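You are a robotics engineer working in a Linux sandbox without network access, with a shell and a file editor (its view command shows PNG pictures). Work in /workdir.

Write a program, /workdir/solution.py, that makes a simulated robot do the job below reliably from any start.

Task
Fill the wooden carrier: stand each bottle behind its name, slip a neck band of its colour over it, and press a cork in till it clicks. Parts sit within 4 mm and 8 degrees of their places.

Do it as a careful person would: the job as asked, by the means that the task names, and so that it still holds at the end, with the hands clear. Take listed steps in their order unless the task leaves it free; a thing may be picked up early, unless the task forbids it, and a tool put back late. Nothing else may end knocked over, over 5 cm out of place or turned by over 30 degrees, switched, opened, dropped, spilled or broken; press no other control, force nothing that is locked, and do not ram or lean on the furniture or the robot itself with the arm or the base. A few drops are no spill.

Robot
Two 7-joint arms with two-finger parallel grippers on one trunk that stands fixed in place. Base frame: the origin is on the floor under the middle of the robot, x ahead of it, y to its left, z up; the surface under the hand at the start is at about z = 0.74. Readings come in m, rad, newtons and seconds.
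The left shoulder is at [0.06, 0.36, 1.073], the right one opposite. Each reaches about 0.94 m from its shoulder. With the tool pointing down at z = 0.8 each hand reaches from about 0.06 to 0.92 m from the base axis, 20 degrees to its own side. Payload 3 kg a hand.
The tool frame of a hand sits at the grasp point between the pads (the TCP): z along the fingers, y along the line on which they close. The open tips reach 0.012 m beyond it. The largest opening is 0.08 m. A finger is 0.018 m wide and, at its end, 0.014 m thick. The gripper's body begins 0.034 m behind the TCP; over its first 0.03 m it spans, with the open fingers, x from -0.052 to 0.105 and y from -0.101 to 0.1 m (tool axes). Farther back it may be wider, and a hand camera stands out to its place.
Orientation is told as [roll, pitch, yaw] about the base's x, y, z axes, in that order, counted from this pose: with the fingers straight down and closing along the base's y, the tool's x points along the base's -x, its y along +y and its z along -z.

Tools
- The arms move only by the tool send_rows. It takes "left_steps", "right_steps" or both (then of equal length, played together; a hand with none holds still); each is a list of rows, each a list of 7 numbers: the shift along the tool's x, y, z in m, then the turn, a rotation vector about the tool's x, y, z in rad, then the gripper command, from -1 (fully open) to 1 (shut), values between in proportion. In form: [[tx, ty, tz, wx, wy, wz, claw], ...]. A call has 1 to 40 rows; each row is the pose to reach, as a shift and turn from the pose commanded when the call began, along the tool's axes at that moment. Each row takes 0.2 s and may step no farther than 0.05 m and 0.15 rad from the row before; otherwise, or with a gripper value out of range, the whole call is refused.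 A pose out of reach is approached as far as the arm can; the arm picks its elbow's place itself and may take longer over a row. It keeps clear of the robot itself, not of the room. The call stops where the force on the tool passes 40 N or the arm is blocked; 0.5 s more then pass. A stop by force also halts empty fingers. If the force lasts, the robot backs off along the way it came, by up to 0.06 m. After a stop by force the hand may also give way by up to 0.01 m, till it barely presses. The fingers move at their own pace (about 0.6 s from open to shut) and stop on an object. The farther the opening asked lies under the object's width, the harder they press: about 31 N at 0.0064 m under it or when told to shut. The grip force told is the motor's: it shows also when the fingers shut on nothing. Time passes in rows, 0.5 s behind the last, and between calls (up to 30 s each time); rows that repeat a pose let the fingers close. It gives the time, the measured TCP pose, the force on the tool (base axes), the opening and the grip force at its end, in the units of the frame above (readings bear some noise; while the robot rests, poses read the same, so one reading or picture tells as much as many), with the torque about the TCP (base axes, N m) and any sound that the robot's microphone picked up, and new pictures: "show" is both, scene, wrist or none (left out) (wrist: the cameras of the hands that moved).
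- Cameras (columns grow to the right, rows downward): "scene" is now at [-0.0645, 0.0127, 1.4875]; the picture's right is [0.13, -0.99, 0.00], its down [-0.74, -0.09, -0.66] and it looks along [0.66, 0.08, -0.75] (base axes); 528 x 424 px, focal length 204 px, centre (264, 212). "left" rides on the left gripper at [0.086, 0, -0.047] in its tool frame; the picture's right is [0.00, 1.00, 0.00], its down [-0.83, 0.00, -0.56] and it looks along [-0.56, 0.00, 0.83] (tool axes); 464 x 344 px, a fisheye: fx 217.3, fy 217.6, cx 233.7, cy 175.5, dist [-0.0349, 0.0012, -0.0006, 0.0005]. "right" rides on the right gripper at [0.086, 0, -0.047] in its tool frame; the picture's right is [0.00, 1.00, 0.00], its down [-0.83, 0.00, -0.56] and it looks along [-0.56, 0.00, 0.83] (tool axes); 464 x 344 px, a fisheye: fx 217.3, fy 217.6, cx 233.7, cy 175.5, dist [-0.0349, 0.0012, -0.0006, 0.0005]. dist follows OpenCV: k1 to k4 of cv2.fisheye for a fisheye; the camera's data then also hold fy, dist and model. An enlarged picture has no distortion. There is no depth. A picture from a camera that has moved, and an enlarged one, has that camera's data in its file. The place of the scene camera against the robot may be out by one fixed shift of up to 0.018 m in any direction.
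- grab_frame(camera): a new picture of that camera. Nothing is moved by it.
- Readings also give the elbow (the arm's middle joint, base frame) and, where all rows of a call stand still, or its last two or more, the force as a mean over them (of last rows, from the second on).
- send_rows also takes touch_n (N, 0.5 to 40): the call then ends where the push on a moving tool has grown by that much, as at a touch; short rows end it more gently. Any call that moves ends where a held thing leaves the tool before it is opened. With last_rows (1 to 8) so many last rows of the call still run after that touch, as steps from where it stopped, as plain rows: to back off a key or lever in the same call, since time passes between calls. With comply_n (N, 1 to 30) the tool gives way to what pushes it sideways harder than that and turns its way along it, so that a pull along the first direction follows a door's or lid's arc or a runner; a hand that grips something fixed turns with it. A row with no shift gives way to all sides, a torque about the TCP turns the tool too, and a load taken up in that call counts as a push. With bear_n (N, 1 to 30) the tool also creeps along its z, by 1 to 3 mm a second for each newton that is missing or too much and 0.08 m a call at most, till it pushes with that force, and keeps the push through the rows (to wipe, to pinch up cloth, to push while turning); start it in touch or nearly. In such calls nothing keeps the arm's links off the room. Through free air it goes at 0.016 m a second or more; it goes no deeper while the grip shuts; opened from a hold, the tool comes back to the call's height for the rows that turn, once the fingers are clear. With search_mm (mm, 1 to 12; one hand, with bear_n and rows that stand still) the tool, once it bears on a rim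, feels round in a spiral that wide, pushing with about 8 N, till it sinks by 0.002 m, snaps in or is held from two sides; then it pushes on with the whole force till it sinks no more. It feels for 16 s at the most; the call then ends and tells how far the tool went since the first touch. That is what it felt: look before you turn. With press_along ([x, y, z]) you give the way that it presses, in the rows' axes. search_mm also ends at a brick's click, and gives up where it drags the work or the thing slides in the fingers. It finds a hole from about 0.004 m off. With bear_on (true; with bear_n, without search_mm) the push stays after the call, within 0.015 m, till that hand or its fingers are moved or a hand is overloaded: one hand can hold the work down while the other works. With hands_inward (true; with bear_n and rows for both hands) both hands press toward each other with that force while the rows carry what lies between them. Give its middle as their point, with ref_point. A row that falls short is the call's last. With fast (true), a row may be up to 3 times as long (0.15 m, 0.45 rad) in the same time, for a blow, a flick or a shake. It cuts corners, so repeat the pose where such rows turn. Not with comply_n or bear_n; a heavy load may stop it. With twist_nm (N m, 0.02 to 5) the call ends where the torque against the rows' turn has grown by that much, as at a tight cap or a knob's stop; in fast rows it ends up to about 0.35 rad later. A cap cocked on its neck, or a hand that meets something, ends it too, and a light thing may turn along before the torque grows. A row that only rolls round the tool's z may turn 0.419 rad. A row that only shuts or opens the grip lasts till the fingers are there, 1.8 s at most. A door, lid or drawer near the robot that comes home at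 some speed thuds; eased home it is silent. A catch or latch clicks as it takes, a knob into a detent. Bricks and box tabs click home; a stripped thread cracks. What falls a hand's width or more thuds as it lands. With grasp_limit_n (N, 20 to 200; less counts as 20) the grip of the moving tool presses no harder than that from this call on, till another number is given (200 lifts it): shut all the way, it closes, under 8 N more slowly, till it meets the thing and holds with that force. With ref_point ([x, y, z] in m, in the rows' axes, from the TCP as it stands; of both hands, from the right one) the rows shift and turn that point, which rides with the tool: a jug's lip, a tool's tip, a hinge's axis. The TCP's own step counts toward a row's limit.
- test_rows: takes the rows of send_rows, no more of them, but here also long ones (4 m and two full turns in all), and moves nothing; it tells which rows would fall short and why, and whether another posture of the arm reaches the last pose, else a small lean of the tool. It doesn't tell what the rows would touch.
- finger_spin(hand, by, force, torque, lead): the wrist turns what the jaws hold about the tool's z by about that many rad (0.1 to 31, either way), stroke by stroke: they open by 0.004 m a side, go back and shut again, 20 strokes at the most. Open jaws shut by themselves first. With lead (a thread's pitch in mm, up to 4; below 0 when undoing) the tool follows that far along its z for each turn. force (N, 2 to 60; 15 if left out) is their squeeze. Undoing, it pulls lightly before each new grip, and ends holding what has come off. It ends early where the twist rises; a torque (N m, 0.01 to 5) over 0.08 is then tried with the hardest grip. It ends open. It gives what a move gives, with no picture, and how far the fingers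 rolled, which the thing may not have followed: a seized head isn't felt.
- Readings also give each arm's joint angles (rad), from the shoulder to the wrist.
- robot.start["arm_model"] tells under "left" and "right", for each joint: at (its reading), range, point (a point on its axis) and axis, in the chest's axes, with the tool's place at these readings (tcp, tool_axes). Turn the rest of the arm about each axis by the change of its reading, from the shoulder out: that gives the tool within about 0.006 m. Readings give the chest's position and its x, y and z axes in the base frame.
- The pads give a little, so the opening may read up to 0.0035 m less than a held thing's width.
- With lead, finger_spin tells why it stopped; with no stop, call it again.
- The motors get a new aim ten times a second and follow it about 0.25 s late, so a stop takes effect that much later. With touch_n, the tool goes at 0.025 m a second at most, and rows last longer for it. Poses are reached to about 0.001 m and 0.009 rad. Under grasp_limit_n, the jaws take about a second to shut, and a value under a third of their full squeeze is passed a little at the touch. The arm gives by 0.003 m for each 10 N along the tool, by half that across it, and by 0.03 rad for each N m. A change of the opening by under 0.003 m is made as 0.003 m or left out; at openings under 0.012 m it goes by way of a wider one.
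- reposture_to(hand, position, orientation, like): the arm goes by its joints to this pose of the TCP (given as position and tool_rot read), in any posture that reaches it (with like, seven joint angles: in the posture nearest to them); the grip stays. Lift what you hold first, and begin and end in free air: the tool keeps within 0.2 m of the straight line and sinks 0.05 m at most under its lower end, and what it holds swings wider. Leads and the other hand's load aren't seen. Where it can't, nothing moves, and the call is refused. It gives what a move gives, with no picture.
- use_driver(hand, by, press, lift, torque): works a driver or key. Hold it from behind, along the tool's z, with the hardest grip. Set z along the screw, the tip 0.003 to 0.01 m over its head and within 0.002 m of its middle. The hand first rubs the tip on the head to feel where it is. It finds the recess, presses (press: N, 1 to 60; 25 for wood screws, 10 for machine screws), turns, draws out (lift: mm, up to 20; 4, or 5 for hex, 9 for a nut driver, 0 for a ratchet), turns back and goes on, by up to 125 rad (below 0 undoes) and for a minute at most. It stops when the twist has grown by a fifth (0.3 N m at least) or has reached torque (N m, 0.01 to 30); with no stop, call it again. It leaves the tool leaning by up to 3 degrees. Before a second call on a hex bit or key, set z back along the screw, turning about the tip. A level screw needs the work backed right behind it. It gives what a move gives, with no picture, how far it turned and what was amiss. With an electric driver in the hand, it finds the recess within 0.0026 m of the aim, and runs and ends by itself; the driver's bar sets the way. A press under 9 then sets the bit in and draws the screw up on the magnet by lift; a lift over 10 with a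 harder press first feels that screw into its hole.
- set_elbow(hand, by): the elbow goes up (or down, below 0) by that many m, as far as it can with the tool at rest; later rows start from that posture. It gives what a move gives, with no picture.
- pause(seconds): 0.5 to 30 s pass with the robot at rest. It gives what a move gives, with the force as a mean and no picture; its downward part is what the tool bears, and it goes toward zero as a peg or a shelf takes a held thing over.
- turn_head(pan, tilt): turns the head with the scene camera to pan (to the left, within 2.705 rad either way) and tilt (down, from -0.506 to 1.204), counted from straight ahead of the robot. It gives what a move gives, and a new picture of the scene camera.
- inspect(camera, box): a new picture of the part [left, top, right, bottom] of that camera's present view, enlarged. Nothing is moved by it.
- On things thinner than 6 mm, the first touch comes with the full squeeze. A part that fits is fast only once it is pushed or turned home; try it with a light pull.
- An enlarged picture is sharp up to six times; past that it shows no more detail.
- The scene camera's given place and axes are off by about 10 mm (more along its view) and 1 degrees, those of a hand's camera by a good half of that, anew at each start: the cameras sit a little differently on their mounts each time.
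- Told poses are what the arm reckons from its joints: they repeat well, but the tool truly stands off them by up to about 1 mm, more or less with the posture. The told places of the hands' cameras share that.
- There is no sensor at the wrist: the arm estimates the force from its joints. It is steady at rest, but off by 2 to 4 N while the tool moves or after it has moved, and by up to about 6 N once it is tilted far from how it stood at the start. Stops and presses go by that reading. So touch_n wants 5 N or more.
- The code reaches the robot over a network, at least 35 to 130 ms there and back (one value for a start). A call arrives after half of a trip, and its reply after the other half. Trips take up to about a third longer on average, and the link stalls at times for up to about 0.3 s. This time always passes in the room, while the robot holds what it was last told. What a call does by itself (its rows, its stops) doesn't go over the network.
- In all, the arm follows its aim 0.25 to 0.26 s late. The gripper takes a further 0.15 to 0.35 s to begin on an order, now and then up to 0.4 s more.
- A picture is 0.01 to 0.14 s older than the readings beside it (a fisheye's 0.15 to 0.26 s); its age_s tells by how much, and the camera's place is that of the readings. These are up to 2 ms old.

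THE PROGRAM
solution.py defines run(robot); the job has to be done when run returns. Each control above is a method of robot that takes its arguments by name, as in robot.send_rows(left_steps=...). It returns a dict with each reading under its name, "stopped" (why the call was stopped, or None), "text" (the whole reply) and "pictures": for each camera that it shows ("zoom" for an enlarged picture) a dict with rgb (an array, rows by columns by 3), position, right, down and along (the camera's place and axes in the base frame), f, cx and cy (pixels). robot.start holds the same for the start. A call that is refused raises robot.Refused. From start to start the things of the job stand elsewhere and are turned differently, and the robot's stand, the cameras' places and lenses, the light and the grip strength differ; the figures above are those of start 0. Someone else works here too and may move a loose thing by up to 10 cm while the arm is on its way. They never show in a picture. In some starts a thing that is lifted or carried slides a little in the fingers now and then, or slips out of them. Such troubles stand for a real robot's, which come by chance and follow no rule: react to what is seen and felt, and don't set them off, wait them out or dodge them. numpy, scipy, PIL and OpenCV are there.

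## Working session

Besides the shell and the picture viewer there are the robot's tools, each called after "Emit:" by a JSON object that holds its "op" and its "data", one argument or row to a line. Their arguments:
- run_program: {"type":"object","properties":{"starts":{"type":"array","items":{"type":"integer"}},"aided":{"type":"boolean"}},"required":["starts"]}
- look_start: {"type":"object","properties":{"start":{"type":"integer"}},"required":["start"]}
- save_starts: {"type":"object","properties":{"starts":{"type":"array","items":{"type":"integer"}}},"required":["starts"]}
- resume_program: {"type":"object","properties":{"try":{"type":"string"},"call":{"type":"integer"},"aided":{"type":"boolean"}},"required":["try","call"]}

Start 0 reads:
time_s: 0.0
left_position: [0.6272, 0.297, 1.0601]
left_tool_rot: [0.0, 0.002, 0.0]
left_ft_force: [0.0, 0.0, 0.0]
left_wrist_torque: [0.0, 0.0, 0.0]
left_width: 0.08
left_gripper_force: 0.1
left_joint angles: [0.065, 0.08, 0.047, 1.998, -0.005, 1.065, 0.113]
left_elbow: [0.1672, 0.3491, 1.3808]
right_position: [0.5166, -0.1932, 1.1025]
right_tool_rot: [0.0, 0.0, 0.0]
right_ft_force: [0.0, 0.0, 0.0]
right_wrist_torque: [0.0, 0.0, 0.0]
right_width: 0.08
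right_gripper_force: 0.0
right_joint angles: [0.22, -0.209, 0.122, 2.22, 0.028, 1.129, 0.328]
right_elbow: [0.0721, -0.3471, 1.399]
chest position: [0.0002, 0.0002, 1.0731]
chest axes: [[1.0, 0.0, 0.0], [0.0, 1.0, 0.0], [0.0, 0.0, 1.0]]
head pan, tilt: [0.127, 0.845]
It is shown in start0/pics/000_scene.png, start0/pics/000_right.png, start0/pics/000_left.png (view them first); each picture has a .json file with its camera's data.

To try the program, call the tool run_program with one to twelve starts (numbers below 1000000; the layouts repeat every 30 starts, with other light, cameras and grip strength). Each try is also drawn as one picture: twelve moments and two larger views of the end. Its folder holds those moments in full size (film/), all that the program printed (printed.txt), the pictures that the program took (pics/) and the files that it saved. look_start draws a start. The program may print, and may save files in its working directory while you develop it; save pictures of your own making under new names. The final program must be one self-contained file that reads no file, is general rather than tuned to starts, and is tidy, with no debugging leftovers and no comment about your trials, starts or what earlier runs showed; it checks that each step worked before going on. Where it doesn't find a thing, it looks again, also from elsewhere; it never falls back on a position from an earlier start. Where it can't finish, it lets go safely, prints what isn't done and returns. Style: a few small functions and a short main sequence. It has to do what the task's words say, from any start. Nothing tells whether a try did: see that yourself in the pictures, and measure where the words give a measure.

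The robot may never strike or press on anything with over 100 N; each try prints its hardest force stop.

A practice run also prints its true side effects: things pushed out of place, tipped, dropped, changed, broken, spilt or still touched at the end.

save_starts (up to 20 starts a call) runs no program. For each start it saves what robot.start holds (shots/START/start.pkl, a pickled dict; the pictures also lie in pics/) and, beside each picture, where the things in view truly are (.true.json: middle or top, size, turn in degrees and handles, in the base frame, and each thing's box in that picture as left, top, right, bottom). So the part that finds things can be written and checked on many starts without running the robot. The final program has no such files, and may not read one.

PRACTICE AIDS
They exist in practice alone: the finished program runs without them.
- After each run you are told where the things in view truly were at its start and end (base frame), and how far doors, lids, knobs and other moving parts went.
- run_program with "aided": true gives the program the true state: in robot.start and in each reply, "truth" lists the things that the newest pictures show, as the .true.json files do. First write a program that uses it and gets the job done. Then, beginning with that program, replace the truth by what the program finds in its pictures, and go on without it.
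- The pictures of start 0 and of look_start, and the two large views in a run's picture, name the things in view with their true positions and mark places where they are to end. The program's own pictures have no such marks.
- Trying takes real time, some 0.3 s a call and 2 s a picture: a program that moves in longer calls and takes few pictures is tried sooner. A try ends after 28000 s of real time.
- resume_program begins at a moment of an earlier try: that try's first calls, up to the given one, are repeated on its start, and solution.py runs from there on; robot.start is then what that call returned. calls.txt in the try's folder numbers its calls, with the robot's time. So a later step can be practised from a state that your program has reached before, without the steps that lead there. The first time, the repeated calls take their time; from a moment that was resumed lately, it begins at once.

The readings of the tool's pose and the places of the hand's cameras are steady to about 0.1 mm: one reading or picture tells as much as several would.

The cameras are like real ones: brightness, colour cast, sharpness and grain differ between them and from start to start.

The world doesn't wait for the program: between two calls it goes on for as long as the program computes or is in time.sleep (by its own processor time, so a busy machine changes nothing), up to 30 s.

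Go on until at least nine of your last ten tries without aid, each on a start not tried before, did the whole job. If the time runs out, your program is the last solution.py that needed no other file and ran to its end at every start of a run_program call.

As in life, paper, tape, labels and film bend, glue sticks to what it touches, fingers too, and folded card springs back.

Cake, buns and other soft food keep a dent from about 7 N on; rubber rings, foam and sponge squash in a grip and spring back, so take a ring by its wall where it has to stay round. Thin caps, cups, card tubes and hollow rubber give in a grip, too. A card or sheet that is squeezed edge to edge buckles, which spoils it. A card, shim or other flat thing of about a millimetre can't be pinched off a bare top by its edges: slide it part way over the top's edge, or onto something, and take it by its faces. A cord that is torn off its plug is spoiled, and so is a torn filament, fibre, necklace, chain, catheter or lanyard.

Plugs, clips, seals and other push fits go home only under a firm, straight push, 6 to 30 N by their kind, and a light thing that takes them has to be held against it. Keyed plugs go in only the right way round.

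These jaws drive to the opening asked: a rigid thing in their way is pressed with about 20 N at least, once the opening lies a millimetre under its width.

```bash
cd /workdir && ls -laR . | head -50 && for f in start0/pics/*.json; do echo $f; cat $f; echo; done; nproc; python3 -c "import numpy, scipy, cv2; print(numpy.__version__, scipy.__version__, cv2.__version__)"
```

```text
.:
total 16
drwxr-xr-x  4 agent agent 4096 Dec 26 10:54 .
drwxr-xr-x 22 root  root  4096 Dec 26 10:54 ..
drwxr-xr-x  2 agent agent 4096 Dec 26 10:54 pics
drwxr-xr-x  3 agent agent 4096 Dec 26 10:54 start0

./pics:
total 8
drwxr-xr-x 2 agent agent 4096 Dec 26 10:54 .
drwxr-xr-x 4 agent agent 4096 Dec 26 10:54 ..

./start0:
total 12
drwxr-xr-x 3 agent agent 4096 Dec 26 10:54 .
drwxr-xr-x 4 agent agent 4096 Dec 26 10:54 ..
drwxr-xr-x 2 agent agent 4096 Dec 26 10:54 pics

./start0/pics:
total 736
drwxr-xr-x 2 agent agent   4096 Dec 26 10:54 .
drwxr-xr-x 3 agent agent   4096 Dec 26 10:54 ..
-rw-r--r-- 1 agent agent    271 Jan  1  1970 000_left.json
-rw-r--r-- 1 agent agent 214329 Jan  1  1970 000_left.png
-rw-r--r-- 1 agent agent    272 Jan  1  1970 000_right.json
-rw-r--r-- 1 agent agent 209935 Jan  1  1970 000_right.png
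-rw-r--r-- 1 agent agent    197 Jan  1  1970 000_scene.json
-rw-r--r-- 1 agent agent 300094 Jan  1  1970 000_scene.png
start0/pics/000_left.json
{"position": [0.5416, 0.2962, 1.1077], "right": [0.0011, 1.0, 0.0005], "down": [0.8272, -0.0012, 0.562], "along": [0.562, -0.0002, -0.8272], "f": 217.3, "cx": 233.7, "cy": 175.5, "fy": 217.6, "dist": [-0.0349, 0.0012, -0.0006, 0.0005], "model": "fisheye", "age_s": 0.228}
start0/pics/000_right.json
{"position": [0.4316, -0.1934, 1.1503], "right": [0.002, 1.0, 0.0002], "down": [0.8268, -0.0017, 0.5625], "along": [0.5625, -0.001, -0.8269], "f": 217.3, "cx": 233.7, "cy": 175.5, "fy": 217.6, "dist": [-0.0349, 0.0012, -0.0006, 0.0005], "model": "fisheye", "age_s": 0.233}
start0/pics/000_scene.json
{"position": [-0.0645, 0.0127, 1.4875], "right": [0.1266, -0.992, 0.0], "down": [-0.7421, -0.0947, -0.6636], "along": [0.6582, 0.084, -0.7481], "f": 203.7, "cx": 264.0, "cy": 212.0, "age_s": 0.054}
2
2.3.5 1.16.1 4.12.0
```

View /workdir/start0/pics/000_scene.png

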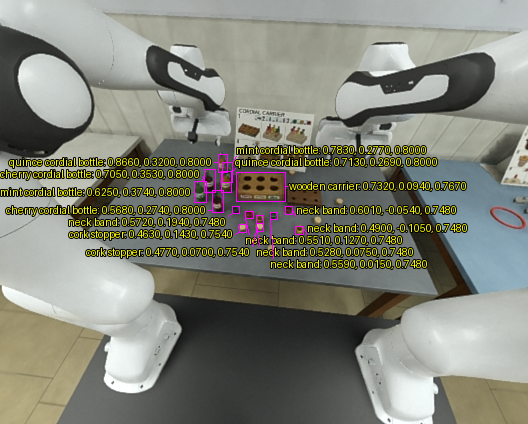

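View /workdir/start0/pics/000_right.png

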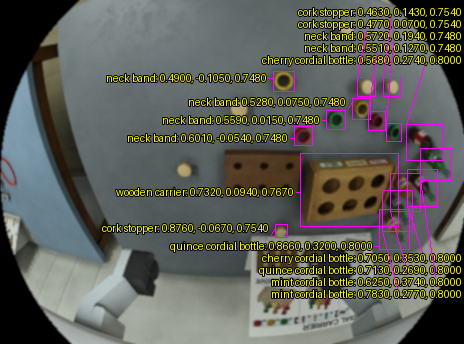

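View /workdir/start0/pics/000_left.png

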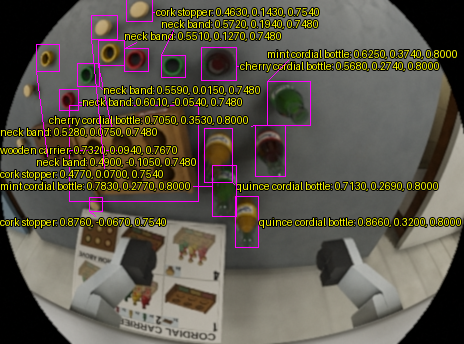

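Emit:
{"op": "save_starts", "data": {
  "starts": [0,1,2,3,4,5,6,7,8,9,10,11,12,13,14,15,16,17,18,19]
}}

```text
shots/0: start.pkl, pics/000_scene.true.json, pics/000_right.true.json, pics/000_left.true.json
shots/1: start.pkl, pics/000_scene.true.json, pics/000_right.true.json, pics/000_left.true.json
shots/2: start.pkl, pics/000_scene.true.json, pics/000_right.true.json, pics/000_left.true.json
shots/3: start.pkl, pics/000_scene.true.json, pics/000_right.true.json, pics/000_left.true.json
shots/4: start.pkl, pics/000_scene.true.json, pics/000_right.true.json, pics/000_left.true.json
shots/5: start.pkl, pics/000_scene.true.json, pics/000_right.true.json, pics/000_left.true.json
shots/6: start.pkl, pics/000_scene.true.json, pics/000_right.true.json, pics/000_left.true.json
shots/7: start.pkl, pics/000_scene.true.json, pics/000_right.true.json, pics/000_left.true.json
shots/8: start.pkl, pics/000_scene.true.json, pics/000_right.true.json, pics/000_left.true.json
shots/9: start.pkl, pics/000_scene.true.json, pics/000_right.true.json, pics/000_left.true.json
shots/10: start.pkl, pics/000_scene.true.json, pics/000_right.true.json, pics/000_left.true.json
shots/11: start.pkl, pics/000_scene.true.json, pics/000_right.true.json, pics/000_left.true.json
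shots/12: start.pkl, pics/000_scene.true.json, pics/000_right.true.json, pics/000_left.true.json
shots/13: start.pkl, pics/000_scene.true.json, pics/000_right.true.json, pics/000_left.true.json
shots/14: start.pkl, pics/000_scene.true.json, pics/000_right.true.json, pics/000_left.true.json
shots/15: start.pkl, pics/000_scene.true.json, pics/000_right.true.json, pics/000_left.true.json
shots/16: start.pkl, pics/000_scene.true.json, pics/000_right.true.json, pics/000_left.true.json
shots/17: start.pkl, pics/000_scene.true.json, pics/000_right.true.json, pics/000_left.true.json
shots/18: start.pkl, pics/000_scene.true.json, pics/000_right.true.json, pics/000_left.true.json
shots/19: start.pkl, pics/000_scene.true.json, pics/000_right.true.json, pics/000_left.true.json
```

Emit:
{"op": "look_start", "data": {
  "start": 1
}}

```text
time_s: 0.0
left_position: [0.5121, 0.2477, 1.0159]
left_tool_rot: [0.0, 0.0, 0.0]
left_ft_force: [0.0, 0.0, 0.0]
left_wrist_torque: [0.0, 0.0, 0.0]
left_width: 0.08
left_gripper_force: 0.0
left_joint angles: [0.141, -0.175, 0.101, 2.421, 0.023, 0.895, 0.227]
left_elbow: [0.0839, 0.348, 1.3982]
right_position: [0.5771, -0.1658, 1.0924]
right_tool_rot: [0.0, 0.001, 0.0]
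right_ft_force: [0.0, 0.0, 0.0]
right_wrist_torque: [0.0, 0.0, 0.0]
right_width: 0.08
right_gripper_force: 0.0
right_joint angles: [0.29, -0.002, 0.07, 2.014, 0.0, 1.129, 0.36]
right_elbow: [0.137, -0.3309, 1.3889]
chest position: [0.0001, -0.0001, 1.073]
chest axes: [[1.0, 0.0, 0.0], [0.0, 1.0, 0.0], [0.0, 0.0, 1.0]]
head pan, tilt: [0.075, 0.838]
pictures: runs/002_start1/pics/000_scene.png, runs/002_start1/pics/000_right.png, runs/002_start1/pics/000_left.png
```

```bash
cd /workdir && ls shots/0 shots/0/pics && cat shots/0/pics/000_scene.true.json; echo; cat shots/0/pics/000_right.true.json; echo; python3 -c "
import pickle
d=pickle.load(open('shots/0/start.pkl','rb'))
for k,v in d.items():
    if k=='pictures':
        for c,p in v.items(): print(c,{a:(b.shape if a=='rgb' else b) for a,b in p.items()})
    else: print(k,repr(v))
"
```

```text
shots/0:
pics
start.pkl

shots/0/pics:
000_left.json
000_left.png
000_left.true.json
000_right.json
000_right.png
000_right.true.json
000_scene.json
000_scene.png
000_scene.true.json
{"time_s": 0.0, "things": [{"name": "wooden carrier", "centre": [0.732, 0.094, 0.767], "size": [0.236, 0.156, 0.055], "yaw": -85.0, "tilt": 0, "foot_top_z": [0.74, 0.795], "box": [236, 172, 285, 201]}, {"name": "cherry cordial bottle", "centre": [0.705, 0.353, 0.8], "size": [0.044, 0.044, 0.121], "yaw": -68.0, "tilt": 0, "foot_top_z": [0.74, 0.861], "box": [204, 169, 215, 192]}, {"name": "neck band", "centre": [0.601, -0.054, 0.748], "size": [0.034, 0.034, 0.016], "yaw": -67.0, "tilt": 0, "foot_top_z": [0.74, 0.756], "box": [285, 206, 292, 214]}, {"name": "cherry cordial bottle", "centre": [0.568, 0.274, 0.8], "size": [0.044, 0.044, 0.121], "yaw": -106.0, "tilt": 0, "foot_top_z": [0.74, 0.861], "box": [212, 190, 223, 212]}, {"name": "neck band",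 "centre": [0.551, 0.127, 0.748], "size": [0.034, 0.034, 0.016], "yaw": -6.0, "tilt": 0, "foot_top_z": [0.74, 0.756], "box": [245, 211, 253, 218]}, {"name": "quince cordial bottle", "centre": [0.866, 0.32, 0.8], "size": [0.044, 0.044, 0.121], "yaw": -58.0, "tilt": 0, "foot_top_z": [0.74, 0.861], "box": [218, 154, 227, 172]}, {"name": "neck band", "centre": [0.528, 0.075, 0.748], "size": [0.034, 0.034, 0.016], "yaw": -86.0, "tilt": 0, "foot_top_z": [0.74, 0.756], "box": [256, 215, 263, 223]}, {"name": "quince cordial bottle", "centre": [0.713, 0.269, 0.8], "size": [0.044, 0.044, 0.121], "yaw": -79.0, "tilt": 0, "foot_top_z": [0.74, 0.861], "box": [221, 171, 231, 192]}, {"name": "neck band", "centre": [0.49, -0.105, 0.748], "size": [0.034, 0.034, 0.016], "yaw": -79.0, "tilt": 0, "foot_top_z": [0.74, 0.756], "box": [295, 226, 303, 234]}, {"name": "mint cordial bottle", "centre": [0.625, 0.374, 0.8], "size": [0.044, 0.044, 0.121], "yaw": -74.0, "tilt": 0, "foot_top_z": [0.74, 0.861], "box": [194, 181, 206, 202]}, {"name": "neck band", "centre": [0.572, 0.194, 0.748], "size": [0.034, 0.034, 0.016], "yaw": -71.0, "tilt": 0, "foot_top_z": [0.74, 0.756], "box": [232, 206, 239, 213]}, {"name": "mint cordial bottle", "centre": [0.783, 0.277, 0.8], "size": [0.044, 0.044, 0.121], "yaw": -103.0, "tilt": 0, "foot_top_z": [0.74, 0.861], "box": [222, 162, 232, 182]}, {"name": "neck band", "centre": [0.559, 0.015, 0.748], "size": [0.034, 0.034, 0.016], "yaw": -101.0, "tilt": 0, "foot_top_z": [0.74, 0.756], "box": [270, 212, 277, 219]}, {"name": "cork stopper", "centre": [0.477, 0.07, 0.754], "size": [0.03, 0.03, 0.028], "yaw": -6.0, "tilt": 0, "foot_top_z": [0.74, 0.768], "box": [256, 223, 263, 231]}, {"name": "cork stopper", "centre": [0.463, 0.143, 0.754], "size": [0.03, 0.03, 0.028],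 "yaw": 45.0, "tilt": 0, "foot_top_z": [0.74, 0.768], "box": [239, 224, 246, 232]}, {"name": "cork stopper", "centre": [0.876, -0.067, 0.754], "size": [0.03, 0.03, 0.028], "yaw": 113.0, "tilt": 0, "foot_top_z": [0.74, 0.768]}]}
{"time_s": 0.0, "things": [{"name": "wooden carrier", "centre": [0.732, 0.094, 0.767], "size": [0.236, 0.156, 0.055], "yaw": -85.0, "tilt": 0, "foot_top_z": [0.74, 0.795], "box": [300, 153, 398, 226]}, {"name": "cherry cordial bottle", "centre": [0.705, 0.353, 0.8], "size": [0.044, 0.044, 0.121], "yaw": -68.0, "tilt": 0, "foot_top_z": [0.74, 0.861], "box": [407, 169, 437, 206]}, {"name": "neck band", "centre": [0.601, -0.054, 0.748], "size": [0.034, 0.034, 0.016], "yaw": -67.0, "tilt": 0, "foot_top_z": [0.74, 0.756], "box": [294, 126, 312, 145]}, {"name": "cherry cordial bottle", "centre": [0.568, 0.274, 0.8], "size": [0.044, 0.044, 0.121], "yaw": -106.0, "tilt": 0, "foot_top_z": [0.74, 0.861], "box": [406, 124, 443, 160]}, {"name": "neck band", "centre": [0.551, 0.127, 0.748], "size": [0.034, 0.034, 0.016], "yaw": -6.0, "tilt": 0, "foot_top_z": [0.74, 0.756], "box": [368, 111, 385, 130]}, {"name": "quince cordial bottle", "centre": [0.866, 0.32, 0.8], "size": [0.044, 0.044, 0.121], "yaw": -58.0, "tilt": 0, "foot_top_z": [0.74, 0.861], "box": [379, 209, 409, 249]}, {"name": "neck band", "centre": [0.528, 0.075, 0.748], "size": [0.034, 0.034, 0.016], "yaw": -86.0, "tilt": 0, "foot_top_z": [0.74, 0.756], "box": [352, 98, 370, 119]}, {"name": "quince cordial bottle", "centre": [0.713, 0.269, 0.8], "size": [0.044, 0.044, 0.121], "yaw": -79.0, "tilt": 0, "foot_top_z": [0.74, 0.861], "box": [390, 173, 420, 211]}, {"name": "neck band", "centre": [0.49, -0.105, 0.748], "size": [0.034, 0.034, 0.016], "yaw": -79.0, "tilt": 0, "foot_top_z": [0.74, 0.756], "box":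 [273, 71, 294, 91]}, {"name": "mint cordial bottle", "centre": [0.625, 0.374, 0.8], "size": [0.044, 0.044, 0.121], "yaw": -74.0, "tilt": 0, "foot_top_z": [0.74, 0.861], "box": [420, 148, 451, 180]}, {"name": "neck band", "centre": [0.572, 0.194, 0.748], "size": [0.034, 0.034, 0.016], "yaw": -71.0, "tilt": 0, "foot_top_z": [0.74, 0.756], "box": [386, 123, 401, 141]}, {"name": "mint cordial bottle", "centre": [0.783, 0.277, 0.8], "size": [0.044, 0.044, 0.121], "yaw": -103.0, "tilt": 0, "foot_top_z": [0.74, 0.861], "box": [382, 190, 412, 231]}, {"name": "neck band", "centre": [0.559, 0.015, 0.748], "size": [0.034, 0.034, 0.016], "yaw": -101.0, "tilt": 0, "foot_top_z": [0.74, 0.756], "box": [326, 110, 345, 129]}, {"name": "cork stopper", "centre": [0.477, 0.07, 0.754], "size": [0.03, 0.03, 0.028], "yaw": -6.0, "tilt": 0, "foot_top_z": [0.74, 0.768], "box": [357, 77, 375, 96]}, {"name": "cork stopper", "centre": [0.463, 0.143, 0.754], "size": [0.03, 0.03, 0.028], "yaw": 45.0, "tilt": 0, "foot_top_z": [0.74, 0.768], "box": [383, 77, 400, 96]}, {"name": "cork stopper", "centre": [0.876, -0.067, 0.754], "size": [0.03, 0.03, 0.028], "yaw": 113.0, "tilt": 0, "foot_top_z": [0.74, 0.768], "box": [275, 224, 287, 237]}]}
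stopped None
text 'time_s: 0.0\nleft_position: [0.6272, 0.297, 1.0601]\nleft_tool_rot: [0.0, 0.002, 0.0]\nleft_ft_force: [0.0, 0.0, 0.0]\nleft_wrist_torque: [0.0, 0.0, 0.0]\nleft_width: 0.08\nleft_gripper_force: 0.1\nleft_joint angles: [0.065, 0.08, 0.047, 1.998, -0.005, 1.065, 0.113]\nleft_elbow: [0.1672, 0.3491, 1.3808]\nright_position: [0.5166, -0.1932, 1.1025]\nright_tool_rot: [0.0, 0.0, 0.0]\nright_ft_force: [0.0, 0.0, 0.0]\nright_wrist_torque: [0.0, 0.0, 0.0]\nright_width: 0.08\nright_gripper_force: 0.0\nright_joint angles: [0.22, -0.209, 0.122, 2.22, 0.028, 1.129, 0.328]\nright_elbow: [0.0721, -0.3471, 1.399]\nchest position: [0.0002, 0.0002, 1.0731]\nchest axes: [[1.0, 0.0, 0.0], [0.0, 1.0, 0.0], [0.0, 0.0, 1.0]]\nhead pan, tilt: [0.127, 0.845]'
time_s 0.0
left_position [0.6272, 0.297, 1.0601]
left_tool_rot [0.0, 0.002, 0.0]
left_ft_force [0.0, 0.0, 0.0]
left_wrist_torque [0.0, 0.0, 0.0]
left_width 0.08
left_gripper_force 0.1
left_joint angles [0.065, 0.08, 0.047, 1.998, -0.005, 1.065, 0.113]
left_elbow [0.1672, 0.3491, 1.3808]
right_position [0.5166, -0.1932, 1.1025]
right_tool_rot [0.0, 0.0, 0.0]
right_ft_force [0.0, 0.0, 0.0]
right_wrist_torque [0.0, 0.0, 0.0]
right_width 0.08
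right_gripper_force 0.0
right_joint angles [0.22, -0.209, 0.122, 2.22, 0.028, 1.129, 0.328]
right_elbow [0.0721, -0.3471, 1.399]
chest position [0.0002, 0.0002, 1.0731]
chest axes [[1.0, 0.0, 0.0], [0.0, 1.0, 0.0], [0.0, 0.0, 1.0]]
head pan, tilt [0.127, 0.845]
scene {'position': array([-0.0645,  0.0127,  1.4875]), 'right': array([ 0.1266, -0.992 ,  0.    ]), 'down': array([-0.7421, -0.0947, -0.6636]), 'along': array([ 0.6582,  0.084 , -0.7481]), 'f': 203.7, 'cx': 264.0, 'cy': 212.0, 'age_s': 0.054, 'rgb': (424, 528, 3)}
right {'position': array([ 0.4316, -0.1934,  1.1503]), 'right': array([2.e-03, 1.e+00, 2.e-04]), 'down': array([ 0.8268, -0.0017,  0.5625]), 'along': array([ 0.5625, -0.001 , -0.8269]), 'f': 217.3, 'cx': 233.7, 'cy': 175.5, 'fy': 217.6, 'dist': array([-0.0349,  0.0012, -0.0006,  0.0005]), 'model': 'fisheye', 'age_s': 0.233, 'rgb': (344, 464, 3)}
left {'position': array([0.5416, 0.2962, 1.1077]), 'right': array([1.1e-03, 1.0e+00, 5.0e-04]), 'down': array([ 0.8272, -0.0012,  0.562 ]), 'along': array([ 5.620e-01, -2.000e-04, -8.272e-01]), 'f': 217.3, 'cx': 233.7, 'cy': 175.5, 'fy': 217.6, 'dist': array([-0.0349,  0.0012, -0.0006,  0.0005]), 'model': 'fisheye', 'age_s': 0.228, 'rgb': (344, 464, 3)}
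arm_model {'left': {'at': [0.0644, 0.07941, 0.04747, 1.99823, -0.00471, 1.065, 0.11397], 'range': [[-2.86234, 2.86234], [-1.72788, 1.72788], [-2.86234, 2.86234], [0.10472, 3.03687], [-2.86234, 2.86234], [-0.57596, 3.12414], [-3.64774, 2.07694]], 'point': [[0.06, 0.36, 0.0], [0.06, 0.36, 0.0], [0.085, 0.3584, 0.315], [0.1668, 0.3492, 0.3085], [0.5401, 0.3069, 0.1942], [0.5401, 0.3069, 0.1942], [0.6275, 0.297, 0.0871]], 'axis': [[0.0, 0.0, -1.0], [0.0643, 0.9979, 0.0], [-0.0792, 0.0051, -0.9968], [0.1113, 0.9938, -0.0038], [-0.8686, 0.0992, 0.4855], [0.1136, 0.9935, 0.0004], [0.001, -0.0005, 1.0]], 'slides': [False, False, False, False, False, False, False], 'tcp': [0.6274, 0.297, -0.0129], 'tool_axes': [[-1.0, -0.0002, 0.001], [-0.0002, 1.0, 0.0005], [-0.001, 0.0005, -1.0]]}, 'right': {'at': [0.21939, -0.20874, 0.12287, 2.21954, 0.02827, 1.12958, 0.32795], 'range': [[-2.86234, 2.86234], [-1.72788, 1.72788], [-2.86234, 2.86234], [0.10472, 3.03687], [-2.86234, 2.86234], [-0.57596, 3.12414], [-3.64774, 2.07694]], 'point': [[0.06, -0.36, 0.0], [0.06, -0.36, 0.0], [-0.0039, -0.3743, 0.3091], [0.0721, -0.347, 0.3261], [0.4334, -0.2217, 0.2366], [0.4334, -0.2217, 0.2366], [0.5167, -0.1934, 0.1296]], 'axis': [[0.0, 0.0, 1.0], [-0.2177, 0.976, 0.0], [-0.2023, -0.0451, 0.9783], [-0.333, 0.9426, -0.0254], [0.8561, 0.291, -0.4272], [-0.3217, 0.9469, 0.0003], [-0.0003, 0.0002, -1.0]], 'slides': [False, False, False, False, False, False, False], 'tcp': [0.5167, -0.1933, 0.0296], 'tool_axes': [[-1.0, 0.0004, 0.0003], [0.0004, 1.0, 0.0002], [-0.0003, 0.0002, -1.0]]}}
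```

View /workdir/runs/002_start1/pics/000_scene.png

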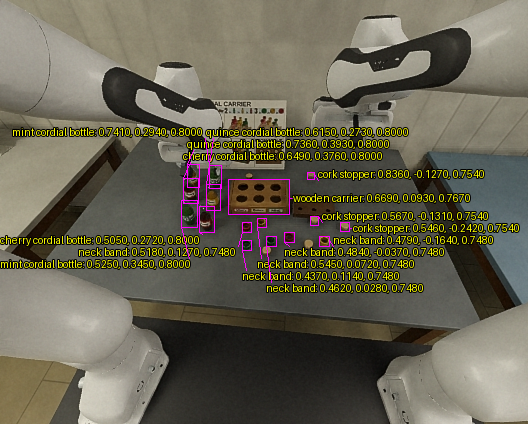

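```bash
cd /workdir && mkdir -p dev && cat > dev/summ.py <<'E'
import json,glob,sys
import numpy as np
for s in range(30):
    th={}
    fs=glob.glob(f'shots/{s}/pics/*.true.json')
    if not fs: continue
    for f in fs:
        for t in json.load(open(f))['things']:
            th[(t['name'],tuple(t['centre']))]=t
    print('start',s)
    names=sorted(set(k[0] for k in th))
    for n in names:
        L=[t for k,t in th.items() if k[0]==n]
        print('  ',n,L[0]['size'],L[0]['foot_top_z'],[(t['centre'][0],t['centre'][1])+((t['yaw'],) if 'carr' in n else ()) for t in L], [t['tilt'] for t in L if t['tilt']] or '')
E
python3 dev/summ.py
python3 - <<'E'
from PIL import Image
ims=[]
for s in range(0,12):
    im=Image.open(f'/workdir/shots/{s}/pics/000_scene.png').crop((130,80,400,290)).resize((540,420),Image.LANCZOS)
    ims.append(im)
W=Image.new('RGB',(540*4,420*3))
for i,im in enumerate(ims): W.paste(im,(540*(i%4),420*(i//4)))
W.save('/workdir/dev/m.png')
E
```

```text
start 0
   cherry cordial bottle [0.044, 0.044, 0.121] [0.74, 0.861] [(0.705, 0.353), (0.568, 0.274)] 
   cork stopper [0.03, 0.03, 0.028] [0.74, 0.768] [(0.477, 0.07), (0.463, 0.143), (0.876, -0.067)] 
   mint cordial bottle [0.044, 0.044, 0.121] [0.74, 0.861] [(0.625, 0.374), (0.783, 0.277)] 
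   neck band [0.034, 0.034, 0.016] [0.74, 0.756] [(0.601, -0.054), (0.551, 0.127), (0.528, 0.075), (0.49, -0.105), (0.572, 0.194), (0.559, 0.015)] 
   quince cordial bottle [0.044, 0.044, 0.121] [0.74, 0.861] [(0.866, 0.32), (0.713, 0.269)] 
   wooden carrier [0.236, 0.156, 0.055] [0.74, 0.795] [(0.732, 0.094, -85.0)] 
start 1
   cherry cordial bottle [0.044, 0.044, 0.121] [0.74, 0.861] [(0.649, 0.376), (0.505, 0.272)] 
   cork stopper [0.03, 0.03, 0.028] [0.74, 0.768] [(0.567, -0.131), (0.546, -0.242), (0.836, -0.127)] 
   mint cordial bottle [0.044, 0.044, 0.121] [0.74, 0.861] [(0.525, 0.345), (0.741, 0.294)] 
   neck band [0.034, 0.034, 0.016] [0.74, 0.756] [(0.484, -0.037), (0.518, 0.127), (0.545, 0.072), (0.479, -0.164), (0.437, 0.114), (0.462, 0.028)] 
   quince cordial bottle [0.044, 0.044, 0.121] [0.74, 0.861] [(0.736, 0.393), (0.615, 0.273)] 
   wooden carrier [0.236, 0.156, 0.055] [0.74, 0.795] [(0.669, 0.093, -86.0)] 
start 2
   cherry cordial bottle [0.044, 0.044, 0.121] [0.74, 0.861] [(0.649, 0.468), (0.492, 0.372)] 
   cork stopper [0.03, 0.03, 0.028] [0.74, 0.768] [(0.652, -0.158), (0.779, 0.043), (0.802, 0.154)] 
   mint cordial bottle [0.044, 0.044, 0.121] [0.74, 0.861] [(0.568, 0.378), (0.713, 0.363)] 
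   neck band [0.034, 0.034, 0.016] [0.74, 0.756] [(0.529, -0.009), (0.456, 0.186), (0.515, 0.171), (0.536, -0.13), (0.44, 0.254), (0.478, 0.107)] 
   quince cordial bottle [0.044, 0.044, 0.121] [0.74, 0.861] [(0.721, 0.493), (0.646, 0.38)] 
   wooden carrier [0.236, 0.156, 0.055] [0.74, 0.795] [(0.645, 0.2, -90.0)] 
start 3
   cherry cordial bottle [0.044, 0.044, 0.121] [0.74, 0.861] [(0.659, 0.445), (0.505, 0.32)] 
   cork stopper [0.03, 0.03, 0.028] [0.74, 0.768] [(0.786, 0.169), (0.576, -0.236), (0.802, 0.09)] 
   mint cordial bottle [0.044, 0.044, 0.121] [0.74, 0.861] [(0.524, 0.394), (0.776, 0.252)] 
   neck band [0.034, 0.034, 0.016] [0.74, 0.756] [(0.504, -0.005), (0.463, 0.139), (0.527, 0.153), (0.463, -0.162), (0.506, 0.235), (0.524, 0.05)] 
   quince cordial bottle [0.044, 0.044, 0.121] [0.74, 0.861] [(0.801, 0.317), (0.665, 0.352)] 
   wooden carrier [0.236, 0.156, 0.055] [0.74, 0.795] [(0.65, 0.148, -89.0)] 
start 4
   cherry cordial bottle [0.044, 0.044, 0.121] [0.74, 0.861] [(0.706, 0.423), (0.618, 0.316)] 
   cork stopper [0.03, 0.03, 0.028] [0.74, 0.768] [(0.844, 0.133), (0.833, 0.211), (0.618, -0.031)] 
   mint cordial bottle [0.044, 0.044, 0.121] [0.74, 0.861] [(0.578, 0.43), (0.823, 0.329)] 
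   neck band [0.034, 0.034, 0.016] [0.74, 0.756] [(0.562, -0.024), (0.551, 0.202), (0.565, 0.121), (0.567, -0.124), (0.475, 0.226), (0.575, 0.038)] 
   quince cordial bottle [0.044, 0.044, 0.121] [0.74, 0.861] [(0.812, 0.404), (0.697, 0.316)] 
   wooden carrier [0.236, 0.156, 0.055] [0.74, 0.795] [(0.695, 0.15, -90.0)] 
start 5
   cherry cordial bottle [0.044, 0.044, 0.121] [0.74, 0.861] [(0.759, 0.28), (0.623, 0.172)] 
   cork stopper [0.03, 0.03, 0.028] [0.74, 0.768] [(0.561, 0.07), (0.649, -0.326), (0.892, -0.198)] 
   mint cordial bottle [0.044, 0.044, 0.121] [0.74, 0.861] [(0.691, 0.265), (0.834, 0.167)] 
   neck band [0.034, 0.034, 0.016] [0.74, 0.756] [(0.514, -0.065), (0.626, 0.035), (0.623, -0.038), (0.536, -0.201), (0.619, 0.104), (0.587, -0.132)] 
   quince cordial bottle [0.044, 0.044, 0.121] [0.74, 0.861] [(0.826, 0.259), (0.693, 0.155)] 
   wooden carrier [0.236, 0.156, 0.055] [0.74, 0.795] [(0.753, -0.011, -91.0)] 
start 6
   cherry cordial bottle [0.044, 0.044, 0.121] [0.74, 0.861] [(0.718, 0.33), (0.543, 0.226)] 
   cork stopper [0.03, 0.03, 0.028] [0.74, 0.768] [(0.476, 0.129), (0.825, -0.246), (0.832, -0.062)] 
   mint cordial bottle [0.044, 0.044, 0.121] [0.74, 0.861] [(0.638, 0.274), (0.831, 0.23)] 
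   neck band [0.034, 0.034, 0.016] [0.74, 0.756] [(0.592, -0.135), (0.535, 0.091), (0.57, 0.034), (0.537, -0.257), (0.556, 0.149), (0.583, -0.068)] 
   quince cordial bottle [0.044, 0.044, 0.121] [0.74, 0.861] [(0.799, 0.302), (0.717, 0.223)] 
   wooden carrier [0.236, 0.156, 0.055] [0.74, 0.795] [(0.7, 0.041, -89.0)] 
start 7
   cherry cordial bottle [0.044, 0.044, 0.121] [0.74, 0.861] [(0.753, 0.299), (0.608, 0.218)] 
   cork stopper [0.03, 0.03, 0.028] [0.74, 0.768] [(0.87, 0.023), (0.886, -0.251), (0.546, -0.208)] 
   mint cordial bottle [0.044, 0.044, 0.121] [0.74, 0.861] [(0.632, 0.32), (0.888, 0.124)] 
   neck band [0.034, 0.034, 0.016] [0.74, 0.756] [(0.542, -0.036), (0.586, 0.086), (0.63, 0.023), (0.612, -0.204), (0.607, 0.15), (0.571, 0.034)] 
   quince cordial bottle [0.044, 0.044, 0.121] [0.74, 0.861] [(0.92, 0.284), (0.685, 0.229)] 
   wooden carrier [0.236, 0.156, 0.055] [0.74, 0.795] [(0.745, 0.05, -90.0)] 
start 8
   cherry cordial bottle [0.044, 0.044, 0.121] [0.74, 0.861] [(0.762, 0.353), (0.668, 0.271)] 
   cork stopper [0.03, 0.03, 0.028] [0.74, 0.768] [(0.534, 0.075), (0.876, 0.097), (0.634, -0.244)] 
   mint cordial bottle [0.044, 0.044, 0.121] [0.74, 0.861] [(0.679, 0.382), (0.887, 0.275)] 
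   neck band [0.034, 0.034, 0.016] [0.74, 0.756] [(0.611, -0.063), (0.602, 0.127), (0.604, 0.068), (0.567, -0.17), (0.58, 0.207), (0.607, 0.006)] 
   quince cordial bottle [0.044, 0.044, 0.121] [0.74, 0.861] [(0.913, 0.354), (0.762, 0.285)] 
   wooden carrier [0.236, 0.156, 0.055] [0.74, 0.795] [(0.728, 0.093, -90.0)] 
start 9
   cherry cordial bottle [0.044, 0.044, 0.121] [0.74, 0.861] [(0.652, 0.342), (0.552, 0.268)] 
   cork stopper [0.03, 0.03, 0.028] [0.74, 0.768] [(0.398, 0.048), (0.766, 0.048), (0.458, -0.144)] 
   mint cordial bottle [0.044, 0.044, 0.121] [0.74, 0.861] [(0.466, 0.272), (0.717, 0.255)] 
   neck band [0.034, 0.034, 0.016] [0.74, 0.756] [(0.479, -0.053), (0.518, 0.138), (0.505, 0.073), (0.544, -0.108), (0.498, 0.194), (0.476, 0.014)] 
   quince cordial bottle [0.044, 0.044, 0.121] [0.74, 0.861] [(0.776, 0.357), (0.626, 0.265)] 
   wooden carrier [0.236, 0.156, 0.055] [0.74, 0.795] [(0.647, 0.087, -88.0)] 
start 10
   cherry cordial bottle [0.044, 0.044, 0.121] [0.74, 0.861] [(0.704, 0.477), (0.621, 0.372)] 
   cork stopper [0.03, 0.03, 0.028] [0.74, 0.768] [(0.456, 0.323), (0.832, 0.24), (0.721, -0.18)] 
   mint cordial bottle [0.044, 0.044, 0.121] [0.74, 0.861] [(0.524, 0.405), (0.783, 0.39)] 
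   neck band [0.034, 0.034, 0.016] [0.74, 0.756] [(0.585, -0.019), (0.555, 0.26), (0.568, 0.175), (0.522, -0.05), (0.534, 0.33), (0.555, 0.068)] 
   quince cordial bottle [0.044, 0.044, 0.121] [0.74, 0.861] [(0.845, 0.369), (0.71, 0.356)] 
   wooden carrier [0.236, 0.156, 0.055] [0.74, 0.795] [(0.69, 0.192, -87.0)] 
start 11
   cherry cordial bottle [0.044, 0.044, 0.121] [0.74, 0.861] [(0.707, 0.419), (0.58, 0.321)] 
   cork stopper [0.03, 0.03, 0.028] [0.74, 0.768] [(0.445, -0.045), (0.738, -0.194), (0.851, 0.096)] [66]
   mint cordial bottle [0.044, 0.044, 0.121] [0.74, 0.861] [(0.624, 0.449), (0.848, 0.193)] 
   neck band [0.034, 0.034, 0.016] [0.74, 0.756] [(0.459, 0.1), (0.527, 0.198), (0.541, 0.111), (0.587, -0.082), (0.518, 0.267), (0.548, 0.046)] 
   quince cordial bottle [0.044, 0.044, 0.121] [0.74, 0.861] [(0.82, 0.419), (0.695, 0.341)] 
   wooden carrier [0.236, 0.156, 0.055] [0.74, 0.795] [(0.707, 0.149, -84.0)] 
start 12
   cherry cordial bottle [0.044, 0.044, 0.121] [0.74, 0.861] [(0.663, 0.397), (0.51, 0.276)] 
   cork stopper [0.03, 0.03, 0.028] [0.74, 0.768] [(0.409, -0.081), (0.784, 0.143), (0.842, -0.136)] 
   mint cordial bottle [0.044, 0.044, 0.121] [0.74, 0.861] [(0.551, 0.382), (0.708, 0.262)] 
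   neck band [0.034, 0.034, 0.016] [0.74, 0.756] [(0.542, -0.066), (0.526, 0.139), (0.489, 0.081), (0.483, -0.121), (0.452, 0.167), (0.452, 0.018)] 
   quince cordial bottle [0.044, 0.044, 0.121] [0.74, 0.861] [(0.749, 0.344), (0.619, 0.264)] 
   wooden carrier [0.236, 0.156, 0.055] [0.74, 0.795] [(0.654, 0.095, -91.0)] 
start 13
   cherry cordial bottle [0.044, 0.044, 0.121] [0.74, 0.861] [(0.766, 0.317), (0.675, 0.223)] 
   cork stopper [0.03, 0.03, 0.028] [0.74, 0.768] [(0.589, -0.253), (0.9, -0.069), (0.669, -0.151)] 
   mint cordial bottle [0.044, 0.044, 0.121] [0.74, 0.861] [(0.651, 0.309), (0.849, 0.25)] 
   neck band [0.034, 0.034, 0.016] [0.74, 0.756] [(0.55, -0.104), (0.586, 0.073), (0.595, 0.004), (0.654, -0.241), (0.593, 0.209), (0.612, -0.062)] 
   quince cordial bottle [0.044, 0.044, 0.121] [0.74, 0.861] [(0.849, 0.332), (0.763, 0.242)] 
   wooden carrier [0.236, 0.156, 0.055] [0.74, 0.795] [(0.754, 0.053, -91.0)] 
start 14
   cherry cordial bottle [0.044, 0.044, 0.121] [0.74, 0.861] [(0.668, 0.48), (0.552, 0.372)] 
   cork stopper [0.03, 0.03, 0.028] [0.74, 0.768] [(0.436, 0.248), (0.525, -0.188), (0.83, 0.211)] 
   mint cordial bottle [0.044, 0.044, 0.121] [0.74, 0.861] [(0.597, 0.462), (0.766, 0.335)] 
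   neck band [0.034, 0.034, 0.016] [0.74, 0.756] [(0.532, 0.045), (0.499, 0.23), (0.49, 0.169), (0.518, -0.119), (0.513, 0.293), (0.498, 0.099)] 
   quince cordial bottle [0.044, 0.044, 0.121] [0.74, 0.861] [(0.805, 0.415), (0.655, 0.382)] 
   wooden carrier [0.236, 0.156, 0.055] [0.74, 0.795] [(0.632, 0.206, -88.0)] 
start 15
   cherry cordial bottle [0.044, 0.044, 0.121] [0.74, 0.861] [(0.649, 0.392), (0.573, 0.269)] 
   cork stopper [0.03, 0.03, 0.028] [0.74, 0.768] [(0.553, -0.303), (0.758, -0.105), (0.858, -0.122)] 
   mint cordial bottle [0.044, 0.044, 0.121] [0.74, 0.861] [(0.553, 0.357), (0.722, 0.275)] 
   neck band [0.034, 0.034, 0.016] [0.74, 0.756] [(0.436, 0.044), (0.496, 0.144), (0.528, 0.086), (0.444, -0.056), (0.512, 0.22), (0.523, 0.011)] 
   quince cordial bottle [0.044, 0.044, 0.121] [0.74, 0.861] [(0.718, 0.391), (0.659, 0.287)] 
   wooden carrier [0.236, 0.156, 0.055] [0.74, 0.795] [(0.654, 0.098, -88.0)] 
start 16
   cherry cordial bottle [0.044, 0.044, 0.121] [0.74, 0.861] [(0.7, 0.363), (0.542, 0.253)] 
   cork stopper [0.03, 0.03, 0.028] [0.74, 0.768] [(0.89, -0.124), (0.498, 0.105), (0.644, -0.286)] 
   mint cordial bottle [0.044, 0.044, 0.121] [0.74, 0.861] [(0.559, 0.371), (0.807, 0.282)] 
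   neck band [0.034, 0.034, 0.016] [0.74, 0.756] [(0.605, -0.128), (0.566, 0.12), (0.582, 0.063), (0.466, -0.192), (0.58, 0.178), (0.59, -0.059)] 
   quince cordial bottle [0.044, 0.044, 0.121] [0.74, 0.861] [(0.856, 0.362), (0.698, 0.29)] 
   wooden carrier [0.236, 0.156, 0.055] [0.74, 0.795] [(0.695, 0.1, -90.0)] 
start 17
   cherry cordial bottle [0.044, 0.044, 0.121] [0.74, 0.861] [(0.658, 0.461), (0.577, 0.369)] 
   cork stopper [0.03, 0.03, 0.028] [0.74, 0.768] [(0.432, 0.041), (0.738, -0.196), (0.765, 0.203)] 
   mint cordial bottle [0.044, 0.044, 0.121] [0.74, 0.861] [(0.553, 0.475), (0.762, 0.315)] 
   neck band [0.034, 0.034, 0.016] [0.74, 0.756] [(0.442, 0.161), (0.499, 0.223), (0.518, 0.166), (0.439, 0.095), (0.509, 0.325), (0.517, 0.105)] 
   quince cordial bottle [0.044, 0.044, 0.121] [0.74, 0.861] [(0.838, 0.434), (0.668, 0.393)] 
   wooden carrier [0.236, 0.156, 0.055] [0.74, 0.795] [(0.639, 0.199, -90.0)] 
start 18
   cherry cordial bottle [0.044, 0.044, 0.121] [0.74, 0.861] [(0.653, 0.349), (0.575, 0.273)] 
   cork stopper [0.03, 0.03, 0.028] [0.74, 0.768] [(0.507, -0.153), (0.567, -0.15), (0.735, -0.056)] 
   mint cordial bottle [0.044, 0.044, 0.121] [0.74, 0.861] [(0.577, 0.394), (0.763, 0.271)] 
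   neck band [0.034, 0.034, 0.016] [0.74, 0.756] [(0.427, 0.05), (0.467, 0.124), (0.524, 0.124), (0.562, -0.25), (0.457, 0.198), (0.511, 0.014)] 
   quince cordial bottle [0.044, 0.044, 0.121] [0.74, 0.861] [(0.833, 0.371), (0.646, 0.283)] 
   wooden carrier [0.236, 0.156, 0.055] [0.74, 0.795] [(0.645, 0.1, -90.0)] 
start 19
   cherry cordial bottle [0.044, 0.044, 0.121] [0.74, 0.861] [(0.65, 0.254), (0.55, 0.17)] 
   cork stopper [0.03, 0.03, 0.028] [0.74, 0.768] [(0.515, -0.279), (0.64, -0.405), (0.437, -0.019)] 
   mint cordial bottle [0.044, 0.044, 0.121] [0.74, 0.861] [(0.51, 0.271), (0.731, 0.18)] 
   neck band [0.034, 0.034, 0.016] [0.74, 0.756] [(0.546, -0.157), (0.558, 0.044), (0.518, -0.027), (0.41, -0.11), (0.464, 0.104), (0.537, -0.094)] 
   quince cordial bottle [0.044, 0.044, 0.121] [0.74, 0.861] [(0.816, 0.251), (0.656, 0.178)] 
   wooden carrier [0.236, 0.156, 0.055] [0.74, 0.795] [(0.686, 0.003, -86.0)] 
```

View /workdir/dev/m.png

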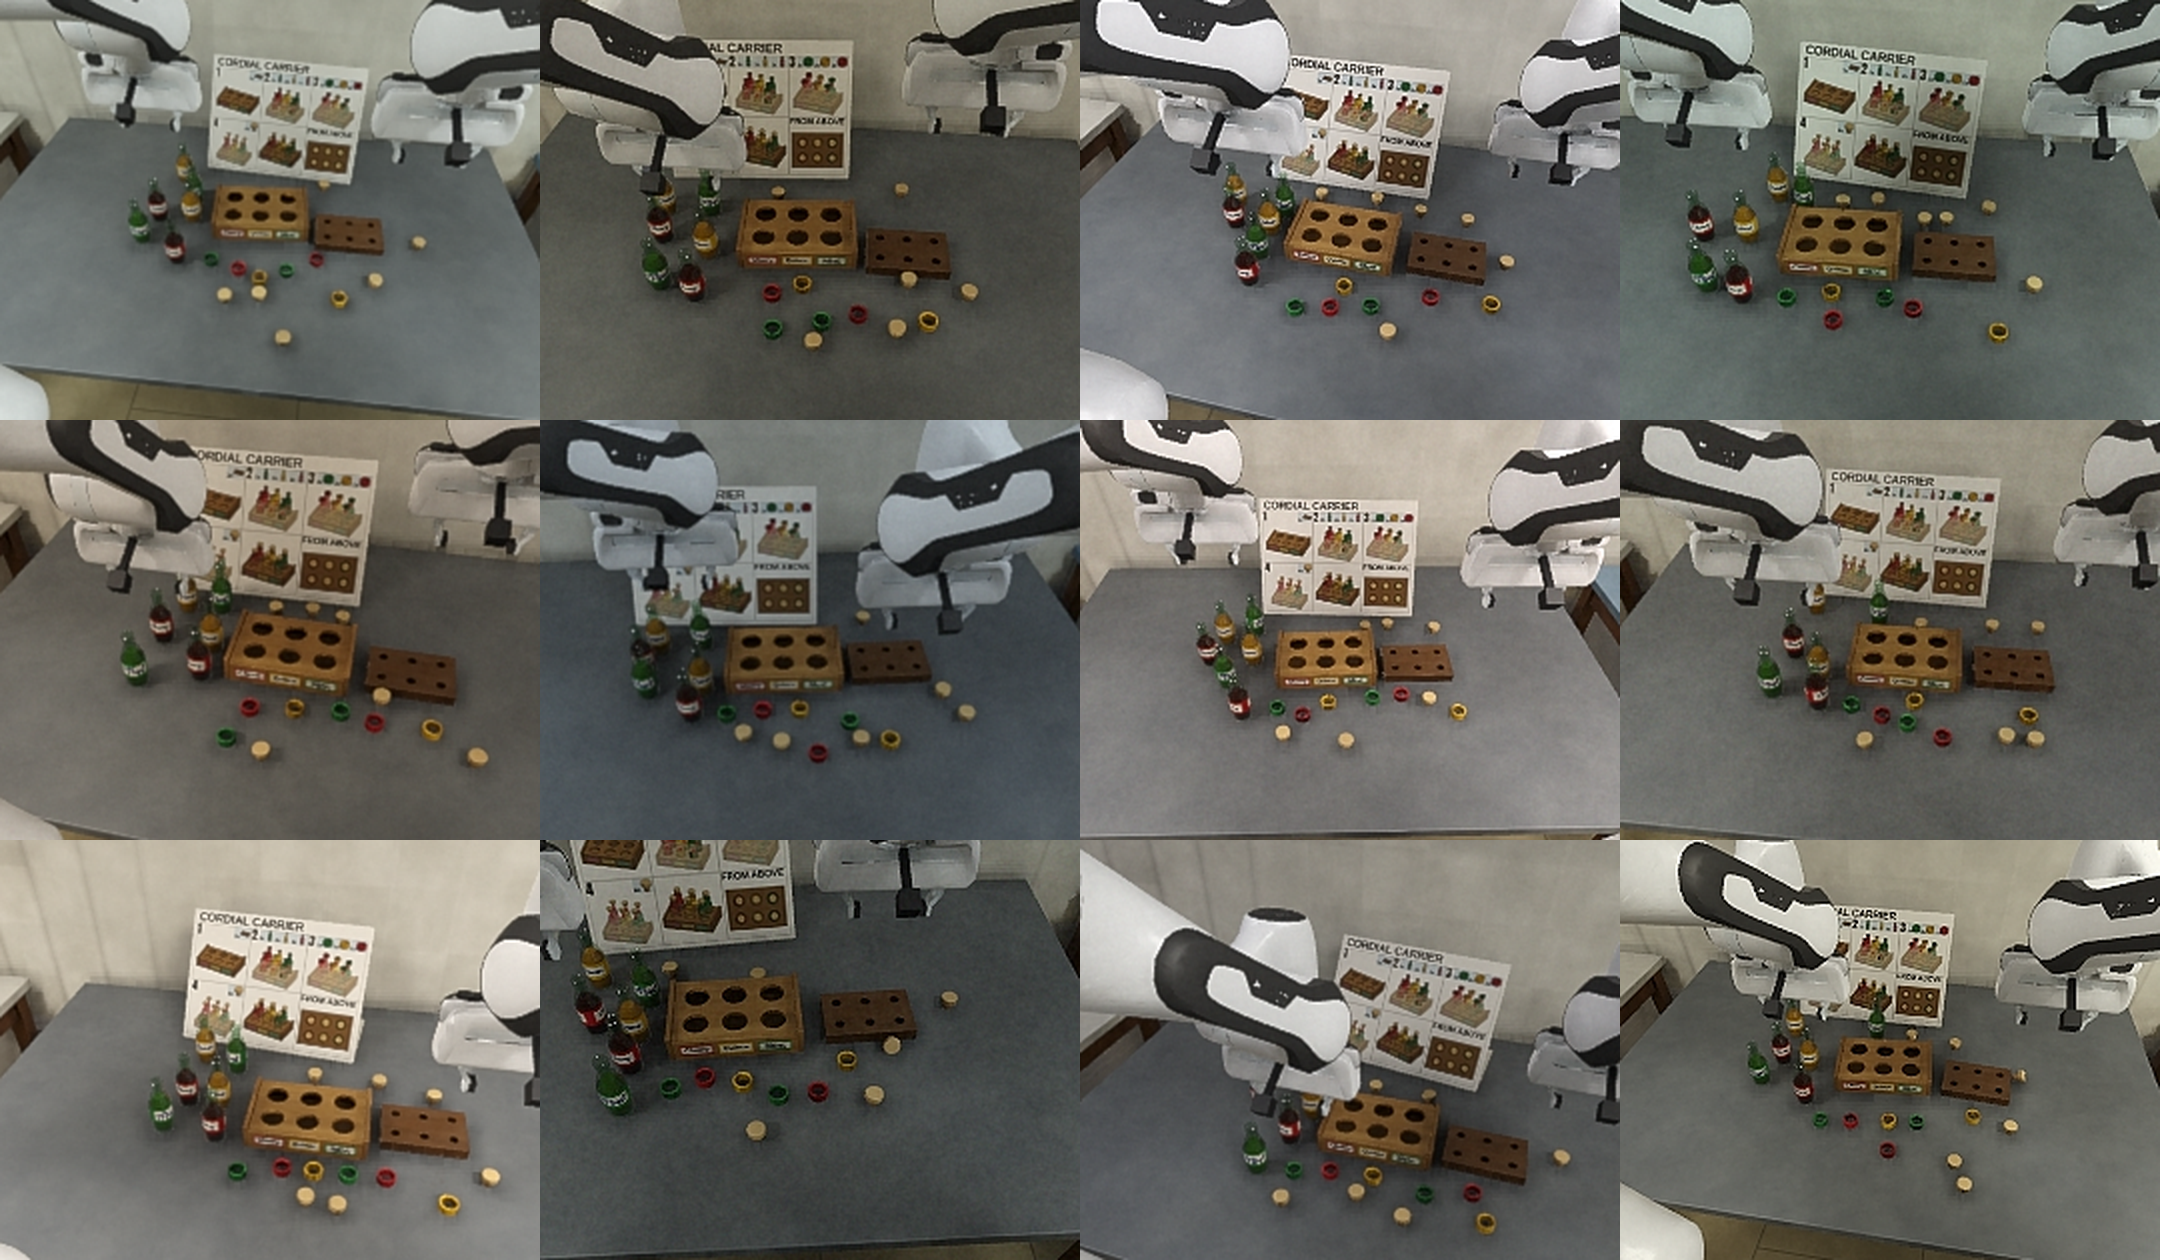

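```bash
cd /workdir && cat > solution.py <<'E'
import numpy as np
def run(robot):
    print(robot.start.keys())
    print([m for m in dir(robot) if not m.startswith('_')])
    r=robot.inspect(camera='scene', box=[228,100,316,176])
    print(r['text']); print({k:(v.shape if k=='rgb' else v) for k,v in r['pictures']['zoom'].items()})
    r=robot.inspect(camera='scene', box=[230,160,330,215])
    print({k:(v.shape if k=='rgb' else v) for k,v in r['pictures']['zoom'].items()})
    r=robot.inspect(camera='scene', box=[185,148,245,218])
    r=robot.inspect(camera='scene', box=[225,195,325,255])
    r=robot.inspect(camera='right', box=[230,220,370,344])
    print({k:(v.shape if k=='rgb' else v) for k,v in r['pictures']['zoom'].items()})
    r=robot.inspect(camera='right', box=[215,130,400,235])
    r=robot.inspect(camera='left', box=[190,40,320,250])
    r=robot.inspect(camera='left', box=[0,0,464,344])
    print({k:(v.shape if k=='rgb' else v) for k,v in r['pictures']['zoom'].items()})
    r=robot.inspect(camera='scene', box=[0,0,528,424])
    print({k:(v.shape if k=='rgb' else v) for k,v in r['pictures']['zoom'].items()})
    print(r.keys())
E
```

```text
(no output)
```

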